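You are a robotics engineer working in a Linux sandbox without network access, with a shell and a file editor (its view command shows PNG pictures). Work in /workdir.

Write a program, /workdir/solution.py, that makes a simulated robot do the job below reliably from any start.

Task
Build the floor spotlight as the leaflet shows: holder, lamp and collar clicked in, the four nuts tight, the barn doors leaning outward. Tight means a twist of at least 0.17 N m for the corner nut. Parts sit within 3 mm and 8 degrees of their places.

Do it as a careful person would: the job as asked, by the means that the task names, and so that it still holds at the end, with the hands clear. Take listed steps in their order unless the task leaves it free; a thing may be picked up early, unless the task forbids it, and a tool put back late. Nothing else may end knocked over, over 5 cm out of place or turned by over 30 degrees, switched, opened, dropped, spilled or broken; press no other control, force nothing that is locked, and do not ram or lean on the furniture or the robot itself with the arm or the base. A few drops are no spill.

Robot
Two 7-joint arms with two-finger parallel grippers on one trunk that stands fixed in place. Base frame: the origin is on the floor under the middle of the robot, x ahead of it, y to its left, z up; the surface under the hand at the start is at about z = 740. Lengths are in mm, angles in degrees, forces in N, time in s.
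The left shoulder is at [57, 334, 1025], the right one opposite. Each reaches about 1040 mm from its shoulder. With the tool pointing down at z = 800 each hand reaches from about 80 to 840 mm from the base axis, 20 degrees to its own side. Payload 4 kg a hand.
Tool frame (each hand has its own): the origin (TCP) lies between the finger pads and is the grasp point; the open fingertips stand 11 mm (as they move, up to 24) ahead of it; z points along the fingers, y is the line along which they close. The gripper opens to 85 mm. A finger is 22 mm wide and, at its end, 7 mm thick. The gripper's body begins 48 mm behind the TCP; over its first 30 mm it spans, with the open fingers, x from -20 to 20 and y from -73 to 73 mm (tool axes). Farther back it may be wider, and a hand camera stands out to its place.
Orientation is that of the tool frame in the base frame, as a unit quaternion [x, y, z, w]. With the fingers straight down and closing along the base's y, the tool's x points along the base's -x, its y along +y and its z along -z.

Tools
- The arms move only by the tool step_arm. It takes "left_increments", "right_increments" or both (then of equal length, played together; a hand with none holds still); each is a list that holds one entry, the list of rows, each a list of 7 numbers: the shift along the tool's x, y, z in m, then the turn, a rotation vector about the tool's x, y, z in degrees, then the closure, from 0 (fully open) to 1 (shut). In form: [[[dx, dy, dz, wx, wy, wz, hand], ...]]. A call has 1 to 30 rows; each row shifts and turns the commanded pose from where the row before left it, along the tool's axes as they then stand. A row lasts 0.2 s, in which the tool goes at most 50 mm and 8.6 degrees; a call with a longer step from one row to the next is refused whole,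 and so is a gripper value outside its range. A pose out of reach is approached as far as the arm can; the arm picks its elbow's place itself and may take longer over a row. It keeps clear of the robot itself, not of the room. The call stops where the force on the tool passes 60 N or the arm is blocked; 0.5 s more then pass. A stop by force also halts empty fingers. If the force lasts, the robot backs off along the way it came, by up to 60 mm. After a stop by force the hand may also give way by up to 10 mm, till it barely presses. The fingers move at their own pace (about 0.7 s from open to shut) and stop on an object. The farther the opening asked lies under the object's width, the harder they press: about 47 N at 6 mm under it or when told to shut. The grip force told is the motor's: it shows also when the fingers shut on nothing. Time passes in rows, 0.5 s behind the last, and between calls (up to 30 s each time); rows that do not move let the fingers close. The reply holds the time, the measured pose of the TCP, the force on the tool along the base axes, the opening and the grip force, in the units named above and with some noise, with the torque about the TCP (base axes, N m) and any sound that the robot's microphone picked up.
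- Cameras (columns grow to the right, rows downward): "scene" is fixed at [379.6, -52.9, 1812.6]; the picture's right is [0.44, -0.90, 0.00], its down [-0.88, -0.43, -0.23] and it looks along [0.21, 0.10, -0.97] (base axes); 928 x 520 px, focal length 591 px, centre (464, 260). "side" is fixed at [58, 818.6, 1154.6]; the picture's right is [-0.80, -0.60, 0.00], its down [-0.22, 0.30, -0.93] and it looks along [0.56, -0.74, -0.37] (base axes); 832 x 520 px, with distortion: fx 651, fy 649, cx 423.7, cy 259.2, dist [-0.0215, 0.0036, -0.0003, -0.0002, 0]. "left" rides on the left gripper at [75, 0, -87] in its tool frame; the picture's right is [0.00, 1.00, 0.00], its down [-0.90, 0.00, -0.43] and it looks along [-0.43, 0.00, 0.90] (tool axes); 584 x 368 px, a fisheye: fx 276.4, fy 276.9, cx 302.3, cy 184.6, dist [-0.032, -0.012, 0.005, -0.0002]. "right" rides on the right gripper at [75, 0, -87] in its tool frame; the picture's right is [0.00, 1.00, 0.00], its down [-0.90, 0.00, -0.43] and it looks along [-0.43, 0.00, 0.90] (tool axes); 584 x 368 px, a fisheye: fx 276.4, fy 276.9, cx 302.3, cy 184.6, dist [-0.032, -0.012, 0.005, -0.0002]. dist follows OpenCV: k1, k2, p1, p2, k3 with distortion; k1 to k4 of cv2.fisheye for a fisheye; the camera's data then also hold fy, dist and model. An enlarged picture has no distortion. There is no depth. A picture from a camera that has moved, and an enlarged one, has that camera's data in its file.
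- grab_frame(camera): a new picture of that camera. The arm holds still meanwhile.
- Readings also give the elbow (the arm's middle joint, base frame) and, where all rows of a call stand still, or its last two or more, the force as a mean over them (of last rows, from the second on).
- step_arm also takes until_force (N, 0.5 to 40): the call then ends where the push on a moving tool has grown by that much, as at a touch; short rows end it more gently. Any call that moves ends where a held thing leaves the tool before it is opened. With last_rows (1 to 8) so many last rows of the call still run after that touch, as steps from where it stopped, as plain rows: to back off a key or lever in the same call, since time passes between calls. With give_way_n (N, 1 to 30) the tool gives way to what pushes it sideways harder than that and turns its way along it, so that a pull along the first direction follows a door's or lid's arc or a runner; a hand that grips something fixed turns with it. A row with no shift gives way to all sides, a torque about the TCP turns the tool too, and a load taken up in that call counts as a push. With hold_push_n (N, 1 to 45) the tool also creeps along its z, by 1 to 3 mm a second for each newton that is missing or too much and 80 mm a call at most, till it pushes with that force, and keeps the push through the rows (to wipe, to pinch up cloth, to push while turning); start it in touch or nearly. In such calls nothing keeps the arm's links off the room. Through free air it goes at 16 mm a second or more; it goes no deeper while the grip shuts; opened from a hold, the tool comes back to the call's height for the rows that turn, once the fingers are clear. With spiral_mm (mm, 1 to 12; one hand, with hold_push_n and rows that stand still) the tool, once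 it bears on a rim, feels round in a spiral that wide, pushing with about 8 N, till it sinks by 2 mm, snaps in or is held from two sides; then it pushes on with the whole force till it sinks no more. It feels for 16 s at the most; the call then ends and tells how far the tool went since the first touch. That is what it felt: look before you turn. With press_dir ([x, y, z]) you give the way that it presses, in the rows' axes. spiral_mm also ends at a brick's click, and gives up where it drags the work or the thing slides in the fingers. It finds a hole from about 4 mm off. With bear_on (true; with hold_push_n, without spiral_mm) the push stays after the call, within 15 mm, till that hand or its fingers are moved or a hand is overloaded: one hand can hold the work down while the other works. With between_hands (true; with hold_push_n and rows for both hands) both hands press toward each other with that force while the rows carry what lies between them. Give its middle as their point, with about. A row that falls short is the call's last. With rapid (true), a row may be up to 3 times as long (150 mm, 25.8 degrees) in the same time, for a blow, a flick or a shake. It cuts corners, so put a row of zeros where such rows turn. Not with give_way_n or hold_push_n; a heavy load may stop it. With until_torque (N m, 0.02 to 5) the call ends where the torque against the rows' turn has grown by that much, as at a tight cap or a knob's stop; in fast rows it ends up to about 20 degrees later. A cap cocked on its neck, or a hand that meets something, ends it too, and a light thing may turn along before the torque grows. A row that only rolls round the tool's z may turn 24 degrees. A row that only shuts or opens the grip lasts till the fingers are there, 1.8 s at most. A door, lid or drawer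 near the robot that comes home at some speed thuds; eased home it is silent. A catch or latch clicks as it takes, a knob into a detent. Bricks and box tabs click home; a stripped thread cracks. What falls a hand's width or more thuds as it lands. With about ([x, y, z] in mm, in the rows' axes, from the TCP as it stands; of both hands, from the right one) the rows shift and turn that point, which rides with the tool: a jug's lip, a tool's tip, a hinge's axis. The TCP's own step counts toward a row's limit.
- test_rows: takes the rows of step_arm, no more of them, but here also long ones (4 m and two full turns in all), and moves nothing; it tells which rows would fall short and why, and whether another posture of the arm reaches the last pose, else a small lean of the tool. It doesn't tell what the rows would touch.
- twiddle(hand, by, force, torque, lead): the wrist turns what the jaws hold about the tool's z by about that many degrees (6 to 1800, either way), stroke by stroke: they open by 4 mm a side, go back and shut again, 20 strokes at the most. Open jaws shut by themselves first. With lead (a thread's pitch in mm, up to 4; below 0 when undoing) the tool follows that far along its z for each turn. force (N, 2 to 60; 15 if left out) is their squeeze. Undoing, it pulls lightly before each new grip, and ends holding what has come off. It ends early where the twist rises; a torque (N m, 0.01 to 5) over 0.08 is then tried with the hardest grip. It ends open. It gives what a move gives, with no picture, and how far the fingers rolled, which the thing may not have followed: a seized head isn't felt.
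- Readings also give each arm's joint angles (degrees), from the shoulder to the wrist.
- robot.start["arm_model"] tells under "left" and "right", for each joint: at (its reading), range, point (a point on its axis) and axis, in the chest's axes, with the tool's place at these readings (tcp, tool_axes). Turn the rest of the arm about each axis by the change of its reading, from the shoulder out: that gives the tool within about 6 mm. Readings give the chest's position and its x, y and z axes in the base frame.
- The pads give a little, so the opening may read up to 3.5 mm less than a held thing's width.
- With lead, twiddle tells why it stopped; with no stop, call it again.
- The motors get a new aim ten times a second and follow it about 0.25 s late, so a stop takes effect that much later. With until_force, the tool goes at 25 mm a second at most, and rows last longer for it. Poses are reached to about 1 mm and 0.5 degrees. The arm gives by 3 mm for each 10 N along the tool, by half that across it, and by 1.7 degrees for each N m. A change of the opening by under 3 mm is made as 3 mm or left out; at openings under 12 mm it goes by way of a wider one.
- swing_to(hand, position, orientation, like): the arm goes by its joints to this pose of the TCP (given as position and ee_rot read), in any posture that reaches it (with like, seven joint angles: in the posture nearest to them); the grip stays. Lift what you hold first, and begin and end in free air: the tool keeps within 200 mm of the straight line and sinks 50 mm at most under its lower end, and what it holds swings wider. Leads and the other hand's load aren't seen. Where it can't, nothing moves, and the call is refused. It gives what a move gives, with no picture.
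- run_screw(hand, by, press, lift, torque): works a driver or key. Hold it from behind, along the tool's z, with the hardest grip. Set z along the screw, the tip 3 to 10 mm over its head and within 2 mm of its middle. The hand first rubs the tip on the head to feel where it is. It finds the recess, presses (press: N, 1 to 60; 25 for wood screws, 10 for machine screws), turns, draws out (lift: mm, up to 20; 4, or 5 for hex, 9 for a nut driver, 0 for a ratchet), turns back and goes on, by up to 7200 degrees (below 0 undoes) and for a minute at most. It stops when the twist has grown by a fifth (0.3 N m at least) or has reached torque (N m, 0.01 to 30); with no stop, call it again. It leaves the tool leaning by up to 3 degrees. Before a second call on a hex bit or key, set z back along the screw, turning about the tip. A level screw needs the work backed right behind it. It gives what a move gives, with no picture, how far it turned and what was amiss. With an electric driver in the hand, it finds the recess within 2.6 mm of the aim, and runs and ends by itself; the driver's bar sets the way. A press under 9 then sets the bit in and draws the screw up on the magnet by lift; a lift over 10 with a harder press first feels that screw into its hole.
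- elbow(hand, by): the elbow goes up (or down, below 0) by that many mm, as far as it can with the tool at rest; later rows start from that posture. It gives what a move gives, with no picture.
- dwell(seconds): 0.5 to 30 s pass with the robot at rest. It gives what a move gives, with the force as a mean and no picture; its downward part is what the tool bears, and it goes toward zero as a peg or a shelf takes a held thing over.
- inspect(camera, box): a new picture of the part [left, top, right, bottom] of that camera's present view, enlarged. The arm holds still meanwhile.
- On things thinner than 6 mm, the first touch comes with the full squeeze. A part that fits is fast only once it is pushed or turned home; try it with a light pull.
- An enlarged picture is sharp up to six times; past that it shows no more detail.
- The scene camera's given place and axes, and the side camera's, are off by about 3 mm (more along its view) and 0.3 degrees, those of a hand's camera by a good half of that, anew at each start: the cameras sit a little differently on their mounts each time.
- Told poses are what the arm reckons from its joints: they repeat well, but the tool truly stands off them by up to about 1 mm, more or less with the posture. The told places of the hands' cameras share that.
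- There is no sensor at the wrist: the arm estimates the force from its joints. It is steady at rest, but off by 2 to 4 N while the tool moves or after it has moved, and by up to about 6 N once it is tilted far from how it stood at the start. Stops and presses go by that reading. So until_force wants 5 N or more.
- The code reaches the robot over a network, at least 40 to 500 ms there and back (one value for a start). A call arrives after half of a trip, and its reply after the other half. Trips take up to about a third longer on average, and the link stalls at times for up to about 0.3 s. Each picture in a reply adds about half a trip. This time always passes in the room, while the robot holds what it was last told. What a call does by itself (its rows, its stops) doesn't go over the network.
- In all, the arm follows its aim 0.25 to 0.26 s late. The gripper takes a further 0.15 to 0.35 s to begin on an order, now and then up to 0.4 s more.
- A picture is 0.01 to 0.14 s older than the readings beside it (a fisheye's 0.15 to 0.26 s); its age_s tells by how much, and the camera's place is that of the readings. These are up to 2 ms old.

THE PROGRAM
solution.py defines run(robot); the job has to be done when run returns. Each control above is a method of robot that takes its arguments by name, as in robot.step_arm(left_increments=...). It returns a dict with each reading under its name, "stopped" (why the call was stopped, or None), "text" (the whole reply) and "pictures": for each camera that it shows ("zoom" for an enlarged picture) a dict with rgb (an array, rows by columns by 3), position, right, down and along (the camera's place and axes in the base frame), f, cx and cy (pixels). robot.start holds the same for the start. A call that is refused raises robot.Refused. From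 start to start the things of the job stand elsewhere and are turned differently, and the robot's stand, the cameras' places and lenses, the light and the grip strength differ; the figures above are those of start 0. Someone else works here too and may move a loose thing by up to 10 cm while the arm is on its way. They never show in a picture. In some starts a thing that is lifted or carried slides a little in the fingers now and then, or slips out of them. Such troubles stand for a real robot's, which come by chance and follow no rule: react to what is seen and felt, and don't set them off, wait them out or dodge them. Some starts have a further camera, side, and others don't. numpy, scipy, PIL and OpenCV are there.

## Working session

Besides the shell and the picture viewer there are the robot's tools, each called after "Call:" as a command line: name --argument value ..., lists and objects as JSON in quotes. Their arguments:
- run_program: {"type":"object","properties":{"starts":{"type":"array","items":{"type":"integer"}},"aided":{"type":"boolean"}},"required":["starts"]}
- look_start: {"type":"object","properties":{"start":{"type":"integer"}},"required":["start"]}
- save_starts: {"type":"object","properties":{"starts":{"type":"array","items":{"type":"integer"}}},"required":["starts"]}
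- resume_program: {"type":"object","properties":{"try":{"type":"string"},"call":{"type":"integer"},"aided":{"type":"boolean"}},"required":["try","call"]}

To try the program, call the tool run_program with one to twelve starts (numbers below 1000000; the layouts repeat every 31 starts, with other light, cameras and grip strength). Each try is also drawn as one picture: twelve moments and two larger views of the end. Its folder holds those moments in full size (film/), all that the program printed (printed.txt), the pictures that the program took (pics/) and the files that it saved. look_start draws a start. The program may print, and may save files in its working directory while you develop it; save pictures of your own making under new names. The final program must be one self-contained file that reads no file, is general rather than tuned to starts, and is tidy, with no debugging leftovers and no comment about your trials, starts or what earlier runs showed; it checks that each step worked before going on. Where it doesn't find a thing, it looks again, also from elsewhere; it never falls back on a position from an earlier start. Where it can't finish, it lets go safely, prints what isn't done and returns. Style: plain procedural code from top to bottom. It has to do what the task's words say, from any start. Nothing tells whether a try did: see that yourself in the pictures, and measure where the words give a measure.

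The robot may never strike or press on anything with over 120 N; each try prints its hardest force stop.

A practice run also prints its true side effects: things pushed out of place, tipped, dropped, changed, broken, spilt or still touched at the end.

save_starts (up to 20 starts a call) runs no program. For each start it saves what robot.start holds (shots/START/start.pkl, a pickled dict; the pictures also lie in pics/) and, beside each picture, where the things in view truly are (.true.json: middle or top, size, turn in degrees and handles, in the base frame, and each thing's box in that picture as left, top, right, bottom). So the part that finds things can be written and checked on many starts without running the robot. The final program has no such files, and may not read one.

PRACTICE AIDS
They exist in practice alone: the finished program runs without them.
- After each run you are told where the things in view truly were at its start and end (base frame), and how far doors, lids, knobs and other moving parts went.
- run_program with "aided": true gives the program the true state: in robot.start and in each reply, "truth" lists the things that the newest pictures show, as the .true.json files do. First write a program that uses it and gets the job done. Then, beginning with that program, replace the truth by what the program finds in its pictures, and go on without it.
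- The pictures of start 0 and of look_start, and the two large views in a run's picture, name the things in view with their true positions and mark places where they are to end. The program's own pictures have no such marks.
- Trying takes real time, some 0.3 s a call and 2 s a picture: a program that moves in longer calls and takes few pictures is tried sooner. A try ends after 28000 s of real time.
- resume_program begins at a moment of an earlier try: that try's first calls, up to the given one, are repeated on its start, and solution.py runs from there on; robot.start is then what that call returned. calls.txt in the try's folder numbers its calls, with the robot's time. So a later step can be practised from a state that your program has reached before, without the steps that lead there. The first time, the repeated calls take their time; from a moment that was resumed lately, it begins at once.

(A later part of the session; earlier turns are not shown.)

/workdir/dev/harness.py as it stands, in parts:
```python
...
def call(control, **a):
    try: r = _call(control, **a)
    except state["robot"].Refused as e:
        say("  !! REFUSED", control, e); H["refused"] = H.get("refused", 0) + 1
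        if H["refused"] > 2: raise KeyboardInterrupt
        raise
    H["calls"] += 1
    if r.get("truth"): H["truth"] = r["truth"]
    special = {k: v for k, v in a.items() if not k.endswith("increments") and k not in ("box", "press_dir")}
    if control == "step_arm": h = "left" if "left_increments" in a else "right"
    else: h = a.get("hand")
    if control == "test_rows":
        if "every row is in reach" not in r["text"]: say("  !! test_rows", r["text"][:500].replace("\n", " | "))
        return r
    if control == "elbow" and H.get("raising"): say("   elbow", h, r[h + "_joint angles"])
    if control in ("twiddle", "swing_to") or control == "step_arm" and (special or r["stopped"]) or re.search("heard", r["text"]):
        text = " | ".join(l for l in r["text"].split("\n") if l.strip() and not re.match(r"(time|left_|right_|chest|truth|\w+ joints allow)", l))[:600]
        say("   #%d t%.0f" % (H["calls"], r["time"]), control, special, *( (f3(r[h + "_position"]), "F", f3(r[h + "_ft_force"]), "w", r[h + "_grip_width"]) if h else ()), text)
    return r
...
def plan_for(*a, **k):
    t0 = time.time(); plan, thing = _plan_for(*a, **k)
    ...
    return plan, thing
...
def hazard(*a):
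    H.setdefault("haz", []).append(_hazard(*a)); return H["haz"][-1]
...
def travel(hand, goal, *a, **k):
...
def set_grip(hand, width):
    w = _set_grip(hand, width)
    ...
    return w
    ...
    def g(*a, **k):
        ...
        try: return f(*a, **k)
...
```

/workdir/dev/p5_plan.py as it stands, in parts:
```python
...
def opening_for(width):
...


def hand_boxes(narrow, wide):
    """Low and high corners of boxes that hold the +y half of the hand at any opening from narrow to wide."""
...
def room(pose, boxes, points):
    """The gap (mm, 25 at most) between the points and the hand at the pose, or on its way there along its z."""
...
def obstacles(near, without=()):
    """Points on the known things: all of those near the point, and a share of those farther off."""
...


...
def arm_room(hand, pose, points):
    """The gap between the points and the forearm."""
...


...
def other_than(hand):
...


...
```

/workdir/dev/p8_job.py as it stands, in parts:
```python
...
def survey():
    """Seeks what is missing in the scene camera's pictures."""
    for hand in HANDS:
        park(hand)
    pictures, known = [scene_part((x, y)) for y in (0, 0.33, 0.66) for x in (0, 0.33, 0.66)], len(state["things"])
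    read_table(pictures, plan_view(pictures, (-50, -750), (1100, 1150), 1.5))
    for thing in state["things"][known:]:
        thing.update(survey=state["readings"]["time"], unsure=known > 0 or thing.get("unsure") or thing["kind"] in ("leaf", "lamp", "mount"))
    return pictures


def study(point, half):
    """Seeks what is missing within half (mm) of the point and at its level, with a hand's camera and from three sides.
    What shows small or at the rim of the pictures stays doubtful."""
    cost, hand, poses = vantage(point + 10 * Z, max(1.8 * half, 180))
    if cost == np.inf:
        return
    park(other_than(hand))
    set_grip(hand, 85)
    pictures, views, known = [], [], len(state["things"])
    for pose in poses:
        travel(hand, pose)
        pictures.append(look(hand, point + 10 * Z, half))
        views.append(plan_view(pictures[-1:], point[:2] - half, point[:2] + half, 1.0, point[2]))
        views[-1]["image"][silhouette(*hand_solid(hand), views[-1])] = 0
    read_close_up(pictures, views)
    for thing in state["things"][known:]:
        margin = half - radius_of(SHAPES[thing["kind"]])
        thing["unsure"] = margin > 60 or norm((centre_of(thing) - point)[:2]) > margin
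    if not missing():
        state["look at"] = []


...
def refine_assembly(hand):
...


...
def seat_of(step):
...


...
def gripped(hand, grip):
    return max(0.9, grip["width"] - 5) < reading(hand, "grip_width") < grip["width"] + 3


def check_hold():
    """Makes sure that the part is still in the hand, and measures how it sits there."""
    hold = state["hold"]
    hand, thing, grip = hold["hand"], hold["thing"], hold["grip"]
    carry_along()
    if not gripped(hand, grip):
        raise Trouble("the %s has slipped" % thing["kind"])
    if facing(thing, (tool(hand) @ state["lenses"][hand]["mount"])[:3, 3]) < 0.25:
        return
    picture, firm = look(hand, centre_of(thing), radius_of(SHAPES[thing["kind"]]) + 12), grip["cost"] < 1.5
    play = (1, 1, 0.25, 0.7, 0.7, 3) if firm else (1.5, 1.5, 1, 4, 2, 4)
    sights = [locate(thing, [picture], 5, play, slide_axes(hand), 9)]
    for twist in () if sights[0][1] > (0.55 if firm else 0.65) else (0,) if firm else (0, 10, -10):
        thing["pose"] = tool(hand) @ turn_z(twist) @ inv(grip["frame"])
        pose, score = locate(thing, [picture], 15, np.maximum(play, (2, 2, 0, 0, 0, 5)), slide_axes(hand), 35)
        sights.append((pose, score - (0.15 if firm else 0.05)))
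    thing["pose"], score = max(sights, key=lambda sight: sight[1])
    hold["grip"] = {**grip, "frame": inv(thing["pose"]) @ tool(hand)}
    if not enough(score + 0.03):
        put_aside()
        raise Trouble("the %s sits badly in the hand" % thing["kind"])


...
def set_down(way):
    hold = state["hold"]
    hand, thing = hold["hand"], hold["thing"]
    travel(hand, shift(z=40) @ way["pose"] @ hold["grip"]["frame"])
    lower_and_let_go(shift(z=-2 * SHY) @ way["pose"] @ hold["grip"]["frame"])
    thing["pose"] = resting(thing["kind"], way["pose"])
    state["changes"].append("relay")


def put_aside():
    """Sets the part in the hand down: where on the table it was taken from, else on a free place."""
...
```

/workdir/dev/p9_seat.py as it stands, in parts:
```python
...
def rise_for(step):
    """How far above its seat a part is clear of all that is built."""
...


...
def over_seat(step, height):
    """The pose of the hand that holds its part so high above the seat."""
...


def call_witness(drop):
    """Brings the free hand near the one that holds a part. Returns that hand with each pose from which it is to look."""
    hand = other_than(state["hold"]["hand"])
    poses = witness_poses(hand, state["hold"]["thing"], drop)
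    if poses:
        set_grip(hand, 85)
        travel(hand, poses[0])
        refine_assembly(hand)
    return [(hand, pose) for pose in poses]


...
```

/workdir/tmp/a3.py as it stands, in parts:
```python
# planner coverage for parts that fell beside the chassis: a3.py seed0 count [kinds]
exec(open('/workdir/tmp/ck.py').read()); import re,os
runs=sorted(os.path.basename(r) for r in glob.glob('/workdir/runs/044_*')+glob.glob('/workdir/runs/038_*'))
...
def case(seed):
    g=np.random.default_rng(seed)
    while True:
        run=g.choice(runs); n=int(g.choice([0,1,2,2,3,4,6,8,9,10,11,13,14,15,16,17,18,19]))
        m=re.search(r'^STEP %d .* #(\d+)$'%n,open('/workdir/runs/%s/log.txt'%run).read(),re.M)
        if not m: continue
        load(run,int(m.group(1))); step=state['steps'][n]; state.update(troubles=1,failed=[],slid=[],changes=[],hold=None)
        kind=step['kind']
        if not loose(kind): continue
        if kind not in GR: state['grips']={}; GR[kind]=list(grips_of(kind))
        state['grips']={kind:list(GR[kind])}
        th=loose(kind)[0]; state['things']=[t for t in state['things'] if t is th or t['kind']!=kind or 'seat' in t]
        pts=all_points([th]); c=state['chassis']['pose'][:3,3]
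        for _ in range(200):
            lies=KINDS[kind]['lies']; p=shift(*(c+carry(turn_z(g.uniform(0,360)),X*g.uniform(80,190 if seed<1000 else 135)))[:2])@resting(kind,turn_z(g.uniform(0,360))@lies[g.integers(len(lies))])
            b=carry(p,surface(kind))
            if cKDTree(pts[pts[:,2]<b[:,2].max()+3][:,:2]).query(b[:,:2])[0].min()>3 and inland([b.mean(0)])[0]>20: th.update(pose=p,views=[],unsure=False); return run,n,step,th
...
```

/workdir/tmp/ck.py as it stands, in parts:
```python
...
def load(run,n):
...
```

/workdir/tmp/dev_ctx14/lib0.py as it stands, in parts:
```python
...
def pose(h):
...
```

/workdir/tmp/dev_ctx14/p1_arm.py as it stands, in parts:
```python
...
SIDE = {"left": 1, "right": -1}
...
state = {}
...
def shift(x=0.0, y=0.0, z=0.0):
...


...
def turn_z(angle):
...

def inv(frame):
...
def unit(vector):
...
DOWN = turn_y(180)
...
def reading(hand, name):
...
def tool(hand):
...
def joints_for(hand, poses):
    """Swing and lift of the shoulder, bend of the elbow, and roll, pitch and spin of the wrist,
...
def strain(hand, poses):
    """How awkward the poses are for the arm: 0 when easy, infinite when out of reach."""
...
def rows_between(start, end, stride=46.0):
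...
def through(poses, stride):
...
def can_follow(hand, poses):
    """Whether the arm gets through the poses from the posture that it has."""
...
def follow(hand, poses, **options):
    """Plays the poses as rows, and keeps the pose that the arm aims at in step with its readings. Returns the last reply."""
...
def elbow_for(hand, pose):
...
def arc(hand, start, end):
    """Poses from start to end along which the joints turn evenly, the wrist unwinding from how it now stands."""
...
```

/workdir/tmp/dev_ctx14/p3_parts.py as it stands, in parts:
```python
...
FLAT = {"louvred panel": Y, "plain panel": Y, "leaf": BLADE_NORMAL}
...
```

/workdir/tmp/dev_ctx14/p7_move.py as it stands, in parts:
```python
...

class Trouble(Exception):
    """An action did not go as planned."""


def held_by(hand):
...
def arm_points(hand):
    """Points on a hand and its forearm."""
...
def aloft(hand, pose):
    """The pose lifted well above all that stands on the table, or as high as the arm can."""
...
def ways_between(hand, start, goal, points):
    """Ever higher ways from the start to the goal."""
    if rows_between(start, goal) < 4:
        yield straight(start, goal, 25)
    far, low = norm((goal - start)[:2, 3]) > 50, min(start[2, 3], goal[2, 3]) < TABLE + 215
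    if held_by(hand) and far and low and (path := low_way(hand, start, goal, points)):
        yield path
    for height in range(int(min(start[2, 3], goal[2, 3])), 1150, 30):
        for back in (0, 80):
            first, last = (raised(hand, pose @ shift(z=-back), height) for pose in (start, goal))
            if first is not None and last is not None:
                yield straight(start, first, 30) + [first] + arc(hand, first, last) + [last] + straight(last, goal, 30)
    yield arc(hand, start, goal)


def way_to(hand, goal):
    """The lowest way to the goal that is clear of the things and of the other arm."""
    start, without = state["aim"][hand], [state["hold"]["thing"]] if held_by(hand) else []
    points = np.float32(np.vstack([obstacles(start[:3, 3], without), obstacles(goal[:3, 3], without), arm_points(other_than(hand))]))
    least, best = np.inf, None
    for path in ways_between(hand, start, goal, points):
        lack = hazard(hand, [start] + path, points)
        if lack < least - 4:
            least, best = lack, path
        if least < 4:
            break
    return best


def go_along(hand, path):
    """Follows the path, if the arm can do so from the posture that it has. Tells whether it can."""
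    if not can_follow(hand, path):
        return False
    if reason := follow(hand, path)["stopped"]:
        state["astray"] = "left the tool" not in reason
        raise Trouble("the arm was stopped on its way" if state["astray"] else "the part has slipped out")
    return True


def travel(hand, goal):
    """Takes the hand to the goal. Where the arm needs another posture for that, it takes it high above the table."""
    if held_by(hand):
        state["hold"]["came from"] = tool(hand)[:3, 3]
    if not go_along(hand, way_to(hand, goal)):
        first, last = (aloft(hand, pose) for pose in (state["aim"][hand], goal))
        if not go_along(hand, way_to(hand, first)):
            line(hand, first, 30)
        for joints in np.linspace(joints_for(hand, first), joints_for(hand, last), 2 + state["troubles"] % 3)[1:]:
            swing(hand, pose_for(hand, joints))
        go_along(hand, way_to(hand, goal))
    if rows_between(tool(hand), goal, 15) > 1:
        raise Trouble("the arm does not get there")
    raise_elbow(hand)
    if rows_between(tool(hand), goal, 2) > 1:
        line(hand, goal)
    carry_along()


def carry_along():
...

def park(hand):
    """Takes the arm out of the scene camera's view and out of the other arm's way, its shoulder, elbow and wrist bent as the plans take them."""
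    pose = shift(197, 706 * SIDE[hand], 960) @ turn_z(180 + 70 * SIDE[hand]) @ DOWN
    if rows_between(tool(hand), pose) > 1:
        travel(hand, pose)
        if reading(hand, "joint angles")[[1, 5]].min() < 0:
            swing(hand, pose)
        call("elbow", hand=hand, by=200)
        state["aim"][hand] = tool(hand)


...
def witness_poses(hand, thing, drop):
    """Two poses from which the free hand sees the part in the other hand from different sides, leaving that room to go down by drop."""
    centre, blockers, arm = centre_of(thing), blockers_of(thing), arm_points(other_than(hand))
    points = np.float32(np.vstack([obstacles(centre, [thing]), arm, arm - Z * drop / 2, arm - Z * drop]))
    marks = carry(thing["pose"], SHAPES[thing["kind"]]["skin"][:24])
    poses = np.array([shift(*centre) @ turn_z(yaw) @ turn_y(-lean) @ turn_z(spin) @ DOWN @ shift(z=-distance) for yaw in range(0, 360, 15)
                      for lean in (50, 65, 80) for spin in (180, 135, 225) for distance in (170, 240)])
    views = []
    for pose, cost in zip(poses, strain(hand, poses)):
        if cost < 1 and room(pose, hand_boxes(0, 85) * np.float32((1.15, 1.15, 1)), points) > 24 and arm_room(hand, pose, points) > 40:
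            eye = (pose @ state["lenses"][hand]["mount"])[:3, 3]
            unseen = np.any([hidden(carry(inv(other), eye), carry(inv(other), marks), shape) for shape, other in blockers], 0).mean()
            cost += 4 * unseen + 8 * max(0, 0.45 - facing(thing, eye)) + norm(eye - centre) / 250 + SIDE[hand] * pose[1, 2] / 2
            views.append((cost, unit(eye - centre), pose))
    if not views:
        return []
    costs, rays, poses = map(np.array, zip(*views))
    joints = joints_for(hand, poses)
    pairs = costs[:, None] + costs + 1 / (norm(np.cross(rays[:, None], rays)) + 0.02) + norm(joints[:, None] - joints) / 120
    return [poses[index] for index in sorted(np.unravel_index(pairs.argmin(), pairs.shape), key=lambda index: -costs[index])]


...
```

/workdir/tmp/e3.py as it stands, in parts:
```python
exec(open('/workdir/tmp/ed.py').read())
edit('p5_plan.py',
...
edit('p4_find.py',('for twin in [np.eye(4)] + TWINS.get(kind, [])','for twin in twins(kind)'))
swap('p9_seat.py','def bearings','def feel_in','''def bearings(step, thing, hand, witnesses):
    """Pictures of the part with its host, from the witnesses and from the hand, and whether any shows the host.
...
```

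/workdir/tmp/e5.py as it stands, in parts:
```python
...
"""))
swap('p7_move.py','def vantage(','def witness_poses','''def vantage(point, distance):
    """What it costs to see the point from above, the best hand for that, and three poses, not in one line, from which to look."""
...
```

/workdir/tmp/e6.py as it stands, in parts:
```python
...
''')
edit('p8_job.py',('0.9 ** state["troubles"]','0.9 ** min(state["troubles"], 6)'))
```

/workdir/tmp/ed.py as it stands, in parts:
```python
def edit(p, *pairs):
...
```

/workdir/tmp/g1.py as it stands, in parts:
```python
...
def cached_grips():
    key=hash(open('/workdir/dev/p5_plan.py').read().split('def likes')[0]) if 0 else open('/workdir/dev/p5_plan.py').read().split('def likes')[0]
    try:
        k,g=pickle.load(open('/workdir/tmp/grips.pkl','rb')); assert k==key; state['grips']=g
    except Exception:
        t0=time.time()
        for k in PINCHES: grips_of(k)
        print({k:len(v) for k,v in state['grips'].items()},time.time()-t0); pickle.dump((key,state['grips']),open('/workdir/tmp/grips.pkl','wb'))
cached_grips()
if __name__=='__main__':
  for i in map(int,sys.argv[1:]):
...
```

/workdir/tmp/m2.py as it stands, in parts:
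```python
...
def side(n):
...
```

```bash
cd /workdir && export OMP_NUM_THREADS=1 OPENBLAS_NUM_THREADS=1 && cat > tmp/w1.py <<'E'
exec(open('/workdir/tmp/ck.py').read())
def put(hand,pose,w=None):
    r=state['readings']; r[hand+'_position']=pose[:3,3].tolist(); r[hand+'_ee_rot']=Rotation.from_matrix(pose[:3,:3]).as_quat().tolist(); r[hand+'_elbow']=elbow_for(hand,pose).tolist()
    r[hand+'_joint angles']=(np.insert(joints_for(hand, pose), 2, 0) * [-SIDE[hand], 1, 1, 1, SIDE[hand], 1, SIDE[hand]]).tolist(); state['aim'][hand]=pose
    if w is not None: r[hand+'_grip_width']=w
    carry_along()
def parts(hand,goal):
    start, without = state["aim"][hand], [state["hold"]["thing"]] if held_by(hand) else []
    A=np.float32(np.vstack([obstacles(start[:3, 3], without), obstacles(goal[:3, 3], without)])); B=np.float32(arm_points(other_than(hand))); P=np.vstack([A,B])
    res=[]
    for path in ways_between(hand,start,goal,P):
        res.append((hazard(hand,[start]+path,P),path))
        if res[-1][0]<4: break
    print('  lacks',[int(r[0]) for r in res])
    lack,path=min(res,key=lambda r:r[0])
    if lack>4:
        path=[start]+through([start]+path,24); w=float(reading(hand,'grip_width')); b=hand_boxes(w,w)
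        print('   things',[int(room(p,b,A)) for p in path[::2]]); print('   hand-arm',[int(room(p,b,B)) for p in path[::2]]); print('   fore-arm',[int(arm_room(hand,p,B)) for p in path[::2]])
        print('   xyz',[tuple(p[:3,3].astype(int).tolist()) for p in path[::4]])
    return lack
def scene(a):
    r,n=a.split(':'); step=load(r.replace('/','_start'),int(n)); plan,thing=plan_for(step); hand=state['hold']['hand']
    step['like']=inv(shift(z=step["proud"]) @ seat_of(step)) @ plan['last']["pose"]; rise=rise_for(step)
    put(hand,over_seat(step,rise if step['kind'] in FLAT else min(rise,step['entry']+20))); o=other_than(hand); put(o,shift(197, 706 * SIDE[o], 960) @ turn_z(180 + 70 * SIDE[o]) @ DOWN,85)
    return step,thing,hand,o,rise
if __name__=='__main__':
  for a in sys.argv[1:]:
    step,thing,hand,o,rise=scene(a)
    for p in witness_poses(o,thing,rise):
        print(a,o,p[:3,3],joints_for(o,p)); parts(o,p); put(o,p)
E
python3 tmp/w1.py 044/338:275 046/315:69 046/315:1258 046/320:407
```

```text
044/338:275 right [ 522.7  -98.  1084.6] [ 12.3   4.3 116.4  61.7  28.  -81.1]
  lacks [0]
044/338:275 right [ 696.1 -129.8  959.9] [ -7.5  81.2  22.7  74.1 108.9 -63.6]
  lacks [8174, 6751, 8056, 7392, 8269, 8174]
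   things [25, 25, 25, 25, 25, 25, 25, 25, 25, 25, 25, 25]
   hand-arm [25, 25, 24, 3, 0, -8, -13, -2, 7, 15, 25, 25]
   fore-arm [135, 135, 135, 135, 135, 135, 135, 135, 135, 135, 135, 135]
   xyz [(522, -98, 1084), (558, -75, 1091), (634, -40, 1096), (693, -37, 1082), (716, -70, 1044), (696, -129, 989)]
046/315:69 right [ 709.5 -145.5  842.5] [-10.5  80.7  48.1  75.7  91.8 -84.9]
  lacks [17, 10, 0]
046/315:69 right [542.   21.9 842.5] [  63.3   63.8  113.2 -116.2   78.7  132.3]
  lacks [443062, 236554, 115466, 45526, 12040, 4346, 5111, 6698, 19788, 26075, 19921, 443062]
   things [17, 25, 25, 25, 25, 25, 25, 25, 25, 25, 25, 25, 25, 25, 25, 25, 25, 25, 25, 25, 25, 25, 25, 25, 25, 25, 25, 25, 25, 25, 25, 25, 25, 25, 25, 25, 25, 25, 25]
   hand-arm [25, 25, 25, 25, 25, 25, 25, 25, 25, 25, 25, 25, 21, 25, 25, 25, 25, 25, 25, 1, -15, 1, 25, 25, 25, 25, 25, 25, 25, 25, 25, 25, 25, 25, 25, 25, 25, 25, 25]
   fore-arm [135, 135, 135, 135, 135, 135, 135, 135, 135, 135, 135, 135, 135, 135, 135, 135, 118, 86, 48, 24, 26, 52, 80, 83, 86, 89, 93, 98, 103, 109, 118, 129, 135, 135, 135, 135, 135, 135, 124]
   xyz [(709, -145, 842), (709, -145, 902), (709, -145, 962), (698, -137, 980), (652, -111, 937), (603, -97, 898), (553, -96, 864), (505, -107, 835), (464, -130, 815), (418, -188, 799), (418, -256, 814), (469, -283, 857), (521, -258, 898), (550, -217, 925), (569, -160, 950), (573, -91, 971), (557, -16, 986), (542, 21, 977), (542, 21, 917), (542, 21, 857)]
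046/315:1258 left [560.  -64.1 928.3] [-66.6  64.   72.3  78.3  87.3 -91.6]
  lacks [20097, 19032, 24233, 36340, 55367, 74758, 93385, 73065, 20097]
   things [25, 25, 25, 25, 25, 25, 25, 25, 25, 25, 25, 25, 25, 25, 25, 25, 25, 25, 25, 20, 15, 25, 25, 25, 25]
   hand-arm [25, 25, 25, 25, 25, 25, 25, 25, 25, 25, 25, 25, 25, 3, -19, -19, -14, -15, -19, -14, 4, 22, 25, 25, 25]
   fore-arm [135, 135, 135, 135, 135, 135, 135, 135, 135, 135, 135, 113, 59, 14, -5, 14, 27, 20, 15, 13, 13, 22, 43, 59, 64]
   xyz [(197, 706, 960), (235, 694, 949), (313, 664, 935), (393, 622, 927), (466, 567, 925), (528, 499, 927), (575, 421, 930), (608, 335, 935), (624, 245, 940), (625, 154, 945), (609, 63, 950), (580, -22, 955), (559, -64, 943)]
046/315:1258 left [550.9  19.6 970.6] [ -55.9   32.7  119.3  108.4   52.3 -105.5]
  lacks [0]
046/320:407 right [ 474.5   -4.6 1084.5] [  22.1    6.6  113.9   62.3   32.1 -129.8]
  lacks [0]
046/320:407 right [609.7  -7.1 959.8] [  2.6  64.6  63.   74.5  93.5 -84.2]
  lacks [1071, 1680, 1826, 1918, 2334, 1283, 618, 1071]
   things [25, 25, 25, 25, 25, 25, 25, 25, 25, 25, 25, 25, 25, 25, 25]
   hand-arm [25, 25, 25, 25, 17, 13, 3, 12, 25, 25, 25, 25, 25, 25, 25]
   fore-arm [135, 135, 135, 135, 135, 135, 135, 135, 135, 135, 135, 135, 135, 135, 135]
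   xyz [(474, -4, 1084), (474, -4, 1139), (511, 26, 1136), (564, 39, 1139), (609, -7, 1139), (609, -7, 1094), (609, -7, 1034), (609, -7, 974)]
```

```bash
cd /workdir && export OMP_NUM_THREADS=1 OPENBLAS_NUM_THREADS=1 && cat > tmp/e8.py <<'E'
exec(open('/workdir/tmp/ed.py').read())
edit('p7_move.py',
('''    """Ever higher ways from the start to the goal."""''','''    """Ever higher ways from the start to the goal, and then ways that bend toward the arm's own side."""'''),
('''    yield arc(hand, start, goal)

''','''    path = arc(hand, start, goal)
    yield path
    inward = unit((state["shoulder"][hand] - path[len(path) // 2][:3, 3]) * (1, 1, 0))
    bulge = np.minimum(1.6 * np.sin(np.linspace(0, np.pi, len(path) + 1)[1:]), 1)
    for aside in (length * way for length in (70, 140) for way in (inward, SIDE[hand] * Y, -X)):
        bent = [shift(*aside * part) @ pose for pose, part in zip(path, bulge)]
        if np.isfinite(strain(hand, np.array(bent))).all():
            yield through([start] + bent, 46)

'''),
('''    """The lowest way to the goal that is clear of the things and of the other arm."""''',
 '''    """The lowest way to the goal that is clear of the things and of the other arm, or the nearest to that, and what room it lacks."""'''),
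('''        if least < 4:
            break
    return best
''','''        if least < 4:
            break
    return best, least
'''),
('''    if not go_along(hand, way_to(hand, goal)):
        first, last = (aloft(hand, pose) for pose in (state["aim"][hand], goal))
        if not go_along(hand, way_to(hand, first)):
''','''    if not go_to(hand, goal):
        first, last = (aloft(hand, pose) for pose in (state["aim"][hand], goal))
        if not go_to(hand, first):
'''),
('''        go_along(hand, way_to(hand, goal))
''','''        go_to(hand, goal)
'''),
('''def go_along(hand, path):
    """Follows the path, if the arm can do so from the posture that it has. Tells whether it can."""
    if not can_follow(hand, path):
        return False
    if reason := follow(hand, path)["stopped"]:
''','''def go_to(hand, goal):
    """Follows the way to the goal, if the arm can do so from the posture that it has. Tells whether it can.
    Where room is lacking, the hand goes slowly and stops at a touch."""
    path, lack = way_to(hand, goal)
    if not can_follow(hand, path):
        return False
    if reason := follow(hand, path, **({"until_force": 15} if lack > CRAMPED else {}))["stopped"]:
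'''),
('''class Trouble(Exception):
''','''CRAMPED = 100


class Trouble(Exception):
'''),
('''def park(hand):
    """Takes the arm out of the scene camera's view and out of the other arm's way, its shoulder, elbow and wrist bent as the plans take them."""
    pose = shift(197, 706 * SIDE[hand], 960) @ turn_z(180 + 70 * SIDE[hand]) @ DOWN
    if rows_between(tool(hand), pose) > 1:
        travel(hand, pose)
''','''def parking(hand):
    """A pose out of the scene camera's view and out of the other arm's way."""
    return shift(197, 706 * SIDE[hand], 960) @ turn_z(180 + 70 * SIDE[hand]) @ DOWN


def parked(hand):
    return rows_between(tool(hand), parking(hand)) <= 1


def park(hand):
    """Parks the arm, its joints bent as the plans take them. An empty arm that is in its way goes first."""
    pose, other = parking(hand), other_than(hand)
    if not parked(hand):
        if not parked(other) and not held_by(other) and way_to(hand, pose)[1] > way_to(other, parking(other))[1] + 4:
            park(other)
        travel(hand, pose)
'''),
('''    """Two poses from which the free hand sees the part in the other hand from different sides, leaving that room to go down by drop."""''',
'''    """Yields two poses from which the free hand sees the part in the other hand from different sides, leaving that room to go down by drop.
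    Each has a clear way to it from where the hand is by then."""'''),
('''    if not views:
        return []
''','''    if not views:
        return
'''),
('''    return [poses[index] for index in sorted(np.unravel_index(pairs.argmin(), pairs.shape), key=lambda index: -costs[index])]
''','''    ranks = pairs.min(1) - costs / 1000
    for _ in range(2):
        for at in np.argsort(ranks)[:12]:
            if way_to(hand, poses[at])[1] < CRAMPED:
                yield poses[at]
                ranks = pairs[at]
                break
'''))
edit('p9_seat.py',
('''    if poses:
        set_grip(hand, 85)
        travel(hand, poses[0])
        refine_assembly(hand)
    return [(hand, pose) for pose in poses]
''','''    set_grip(hand, 85)
    if (first := next(poses, None)) is None:
        return []
    travel(hand, first)
    refine_assembly(hand)
    return [(hand, pose) for pose in (first, *poses)]
'''))
edit('p8_job.py',
('''    hand, thing = hold["hand"], hold["thing"]
    travel(hand, shift(z=40)''','''    hand, thing = hold["hand"], hold["thing"]
    park(other_than(hand))
    travel(hand, shift(z=40)'''))
edit('p9_seat.py',('''            park(other_than(hand))
            put_aside()
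''','''            put_aside()
'''))
E
python3 tmp/e8.py; grep -n "go_along\|way_to" dev/p*.py dev/harness.py
cat > tmp/w2.py <<'E'
__name__='x'
exec(open('/workdir/tmp/w1.py').read())
import re,os
try: state['grips']=pickle.load(open('/workdir/tmp/grips.pkl','rb'))[1]
except Exception: pass
n=0
for run in sys.argv[1:]:
    log=open('/workdir/runs/%s/log.txt'%run.replace('/','_start')).read(); t00=time.time(); out=[]
    for ck in re.findall(r'^STEP \d+ .* #(\d+)\n  plan 0.0 last',log,re.M):
        step,thing,hand,o,rise=scene(run+':'+ck); t0=time.time(); L=[]
        for p in witness_poses(o,thing,rise): L.append(int(way_to(o,p)[1])); put(o,p)
        put(hand,over_seat(step,step['proud'])); g=state['hold']['grip']; state['hold']=None; put(hand,tool(hand)@shift(z=-35),opening_for(g['width']))
        P=[int(way_to(h,parking(h))[1]) for h in (o,hand)]; n+=1
        if len(L)<2 or max(L)>4 or max(P)>30: out.append('%s#%s %s park%s %.0fs'%(step['kind'][:4],ck,L,P,time.time()-t0))
    print(run,'; '.join(out),int(time.time()-t00),flush=True)
print(n)
E
ls -d runs/04[46]* | sed 's/runs.//;s/_start/\//' > tmp/runs.txt; (python3 tmp/w2.py $(head -12 tmp/runs.txt) > tmp/a.txt 2>&1 &  python3 tmp/w2.py $(tail -12 tmp/runs.txt) > tmp/b.txt 2>&1; wait); cat tmp/a.txt tmp/b.txt
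```

```text
dev/p7_move.py:92:def way_to(hand, goal):
dev/p7_move.py:109:    path, lack = way_to(hand, goal)
dev/p7_move.py:155:        if not parked(other) and not held_by(other) and way_to(hand, pose)[1] > way_to(other, parking(other))[1] + 4:
dev/p7_move.py:213:            if way_to(hand, poses[at])[1] < CRAMPED:
044/313  5
044/314 lamp#217 [] park[0, 0] 0s 4
044/316  5
044/319  4
044/321  0
044/325  5
044/326  4
044/327  5
044/335  4
044/336  5
044/338  4
044/339  4
230
046/310  4
046/311  4
046/312  2
046/315  6
046/317  4
046/318 lamp#180 [] park[0, 0] 0s 4
046/320  5
046/322  5
046/323  5
046/324  0
046/328  4
046/329  5
222
```

```bash
cd /workdir && export OMP_NUM_THREADS=1 OPENBLAS_NUM_THREADS=1 && (python3 tmp/g1.py $(seq 0 15) > tmp/a.txt 2>&1 &  python3 tmp/g1.py $(seq 16 30) > tmp/b.txt 2>&1; wait); cat tmp/a.txt tmp/b.txt | cut -c1-260
```

```text
0 lamp:lR8/w15/g16/c8 ring:lR30/w56/g7/c6 leaf:lH8/w30/g19/c8 leaf:lH8/w30/g25/c8 leaf:rH8/w30/g12/c9 leaf:rH8/w30/g6/c9 21
1 lamp:lR5/w43/g3/c10 ring:lR30/w56/g20/c6 leaf:lH8/w30/g25/c8 leaf:lH8/w30/g14/c9 leaf:lH20/w30/g18/c10 leaf:SLIDE148/c2 32
2 lamp:lR0/w15/g25/c8 leaf:lH8/w30/g13/c9 leaf:lH0/w30/g4/c9 leaf:lH7/w30/g2/c10 leaf:lH20/w30/g3/c11 23
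3 lamp:lR4/w19/g3/c28 leaf:lR8/w30/g25/c13 leaf:lR8/w30/g15/c13 leaf:lH0/w30/g25/c9 leaf:lH20/w30/g2/c11 34
4 lamp:lR0/w15/g16/c8 leaf:lH8/w30/g25/c8 leaf:lH8/w30/g25/c9 leaf:rH8/w30/g4/c9 leaf:lR30/w30/g1/c17 26
5 hold:lR30/w24/g25/c6 lamp:lH17/w13/g25/c9 ring:lR60/w56/g25/c9 louv:lD30/w3/g8/c5 leaf:rH8/w30/g25/c11 leaf:lH0/w30/g25/c9 leaf:lR9/w59/g8/c17 leaf:SLIDE40/c1 30
6 lamp:lR0/w15/g25/c8 leaf:lH8/w30/g24/c8 leaf:lH20/w30/g4/c9 leaf:lH20/w30/g25/c10 leaf:lH20/w30/g7/c11 21
7 lamp:rR28/w43/g13/c10 leaf:lH8/w30/g25/c8 leaf:lH8/w30/g24/c10 leaf:lH18/w30/g22/c9 leaf:lH0/w30/g25/c8 22
8 lamp:lR2/w43/g1/c11 leaf:lH8/w30/g17/c9 leaf:rH8/w30/g12/c10 leaf:lH8/w30/g10/c9 leaf:lH8/w30/g25/c8 22
9 lamp:lR8/w15/g8/c9 leaf:lH8/w30/g25/c8 leaf:lH12/w30/g14/c9 leaf:rH20/w30/g11/c11 leaf:SLIDE80/c1 30
10 lamp:lR15/w43/g21/c10 leaf:lH8/w30/g25/c8 leaf:rH0/w30/g22/c10 leaf:lH20/w30/g25/c11 leaf:SLIDE68/c1 24
11 lamp:lR0/w15/g18/c9 leaf:lH8/w30/g25/c8 leaf:lH8/w30/g25/c9 leaf:lH0/w30/g20/c9 leaf:lH20/w31/g22/c13 22
12 lamp:rR0/w15/g18/c8 filt:rR8/w58/g25/c6 leaf:lH8/w30/g25/c8 leaf:lH8/w30/g14/c9 leaf:rH4/w30/g24/c10 leaf:lH25/w30/g2/c10 23
13 lamp:lR0/w15/g15/c9 leaf:lH8/w30/g25/c8 leaf:lH8/w30/g25/c8 leaf:lH8/w30/g22/c11 leaf:lR20/w30/g25/c14 25
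14 lamp:lR10/w43/g6/c10 leaf:lH8/w30/g24/c8 leaf:lH8/w30/g4/c9 leaf:lH9/w30/g4/c9 leaf:lR20/w30/g25/c14 27
15 lamp:lR45/w15/g2/c12 leaf:lH8/w30/g25/c8 leaf:lH8/w30/g15/c9 leaf:lH0/w30/g25/c9 leaf:rH0/w30/g25/c9 26
16 lamp:lR20/w15/g6/c9 ring:rH37/w56/g25/c9 leaf:lR8/w30/g25/c13 leaf:lR8/w30/g25/c13 leaf:lH0/w30/g13/c9 leaf:SLIDE232/c4 26
17 lamp:lR0/w15/g12/c9 leaf:rH7/w30/g15/c9 leaf:lH8/w30/g24/c8 leaf:lR20/w30/g25/c14 25
18 hold:lR30/w24/g19/c6 lamp:lR0/w15/g25/c8 ring:lR45/w56/g25/c7 leaf:lH8/w30/g25/c8 leaf:lH8/w30/g25/c9 leaf:lH0/w30/g9/c10 leaf:rH20/w30/g1/c13 29
19 hold:lR30/w24/g8/c6 lamp:lR43/w43/g19/c10 leaf:rH8/w30/g14/c8 leaf:lH8/w30/g25/c8 leaf:rH35/w30/g17/c12 leaf:lH20/w31/g3/c12 26
20 lamp:lR10/w43/g25/c9 leaf:lH8/w30/g25/c8 leaf:lH8/w30/g16/c9 leaf:rH11/w30/g8/c9 leaf:SLIDE96/c1 27
21 hold:lR30/w24/g23/c6 lamp:lH17/w13/g25/c9 leaf:lH8/w30/g19/c9 leaf:rH20/w30/g4/c13 leaf:lH8/w30/g25/c9 leaf:SLIDE184/c3 25
22 lamp:rH8/w13/g25/c9 filt:SLIDE164/c3 leaf:lH8/w30/g25/c8 leaf:lH17/w30/g5/c12 leaf:lH25/w59/g1/c15 leaf:SLIDE28/c5 42
23 refl:lR30/w56/g25/c6 lamp:lR3/w43/g7/c10 leaf:lH8/w30/g16/c8 leaf:rH8/w30/g25/c8 leaf:lH35/w30/g25/c9 leaf:lH22/w58/g8/c14 28
24 lamp:lR0/w15/g17/c8 leaf:lH58/w30/g2/c11 leaf:lR20/w30/g25/c13 leaf:SLIDE32/c0 leaf:SLIDE256/c5 35
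25 lamp:lR35/w15/g8/c10 leaf:lH8/w30/g25/c8 leaf:rH16/w30/g24/c9 leaf:lH48/w30/g6/c11 leaf:rH20/w30/g25/c11 23
26 lamp:lR0/w15/g25/c8 leaf:lH8/w30/g25/c8 leaf:lH22/w30/g10/c9 leaf:lH18/w30/g15/c10 leaf:lR20/w30/g25/c14 19
27 lamp:lR0/w15/g22/c8 leaf:lH8/w30/g25/c8 leaf:lH8/w30/g25/c8 leaf:lR9/w30/g11/c14 leaf:lR20/w30/g2/c15 27
28 lamp:lR10/w43/g15/c10 leaf:lH8/w30/g25/c8 leaf:lH8/w30/g25/c8 leaf:lH8/w30/g25/c9 leaf:lH8/w30/g22/c8 24
29 lamp:rD60/w15/g6/c7 leaf:lH8/w30/g20/c8 leaf:lH8/w30/g25/c9 leaf:rH8/w30/g11/c8 leaf:lH35/w30/g25/c10 22
30 lamp:lR0/w15/g25/c8 filt:rD30/w4/g25/c5 leaf:rH0/w30/g13/c9 leaf:lH0/w30/g25/c9 leaf:lH0/w30/g5/c9 leaf:lR20/w30/g25/c13 27
```

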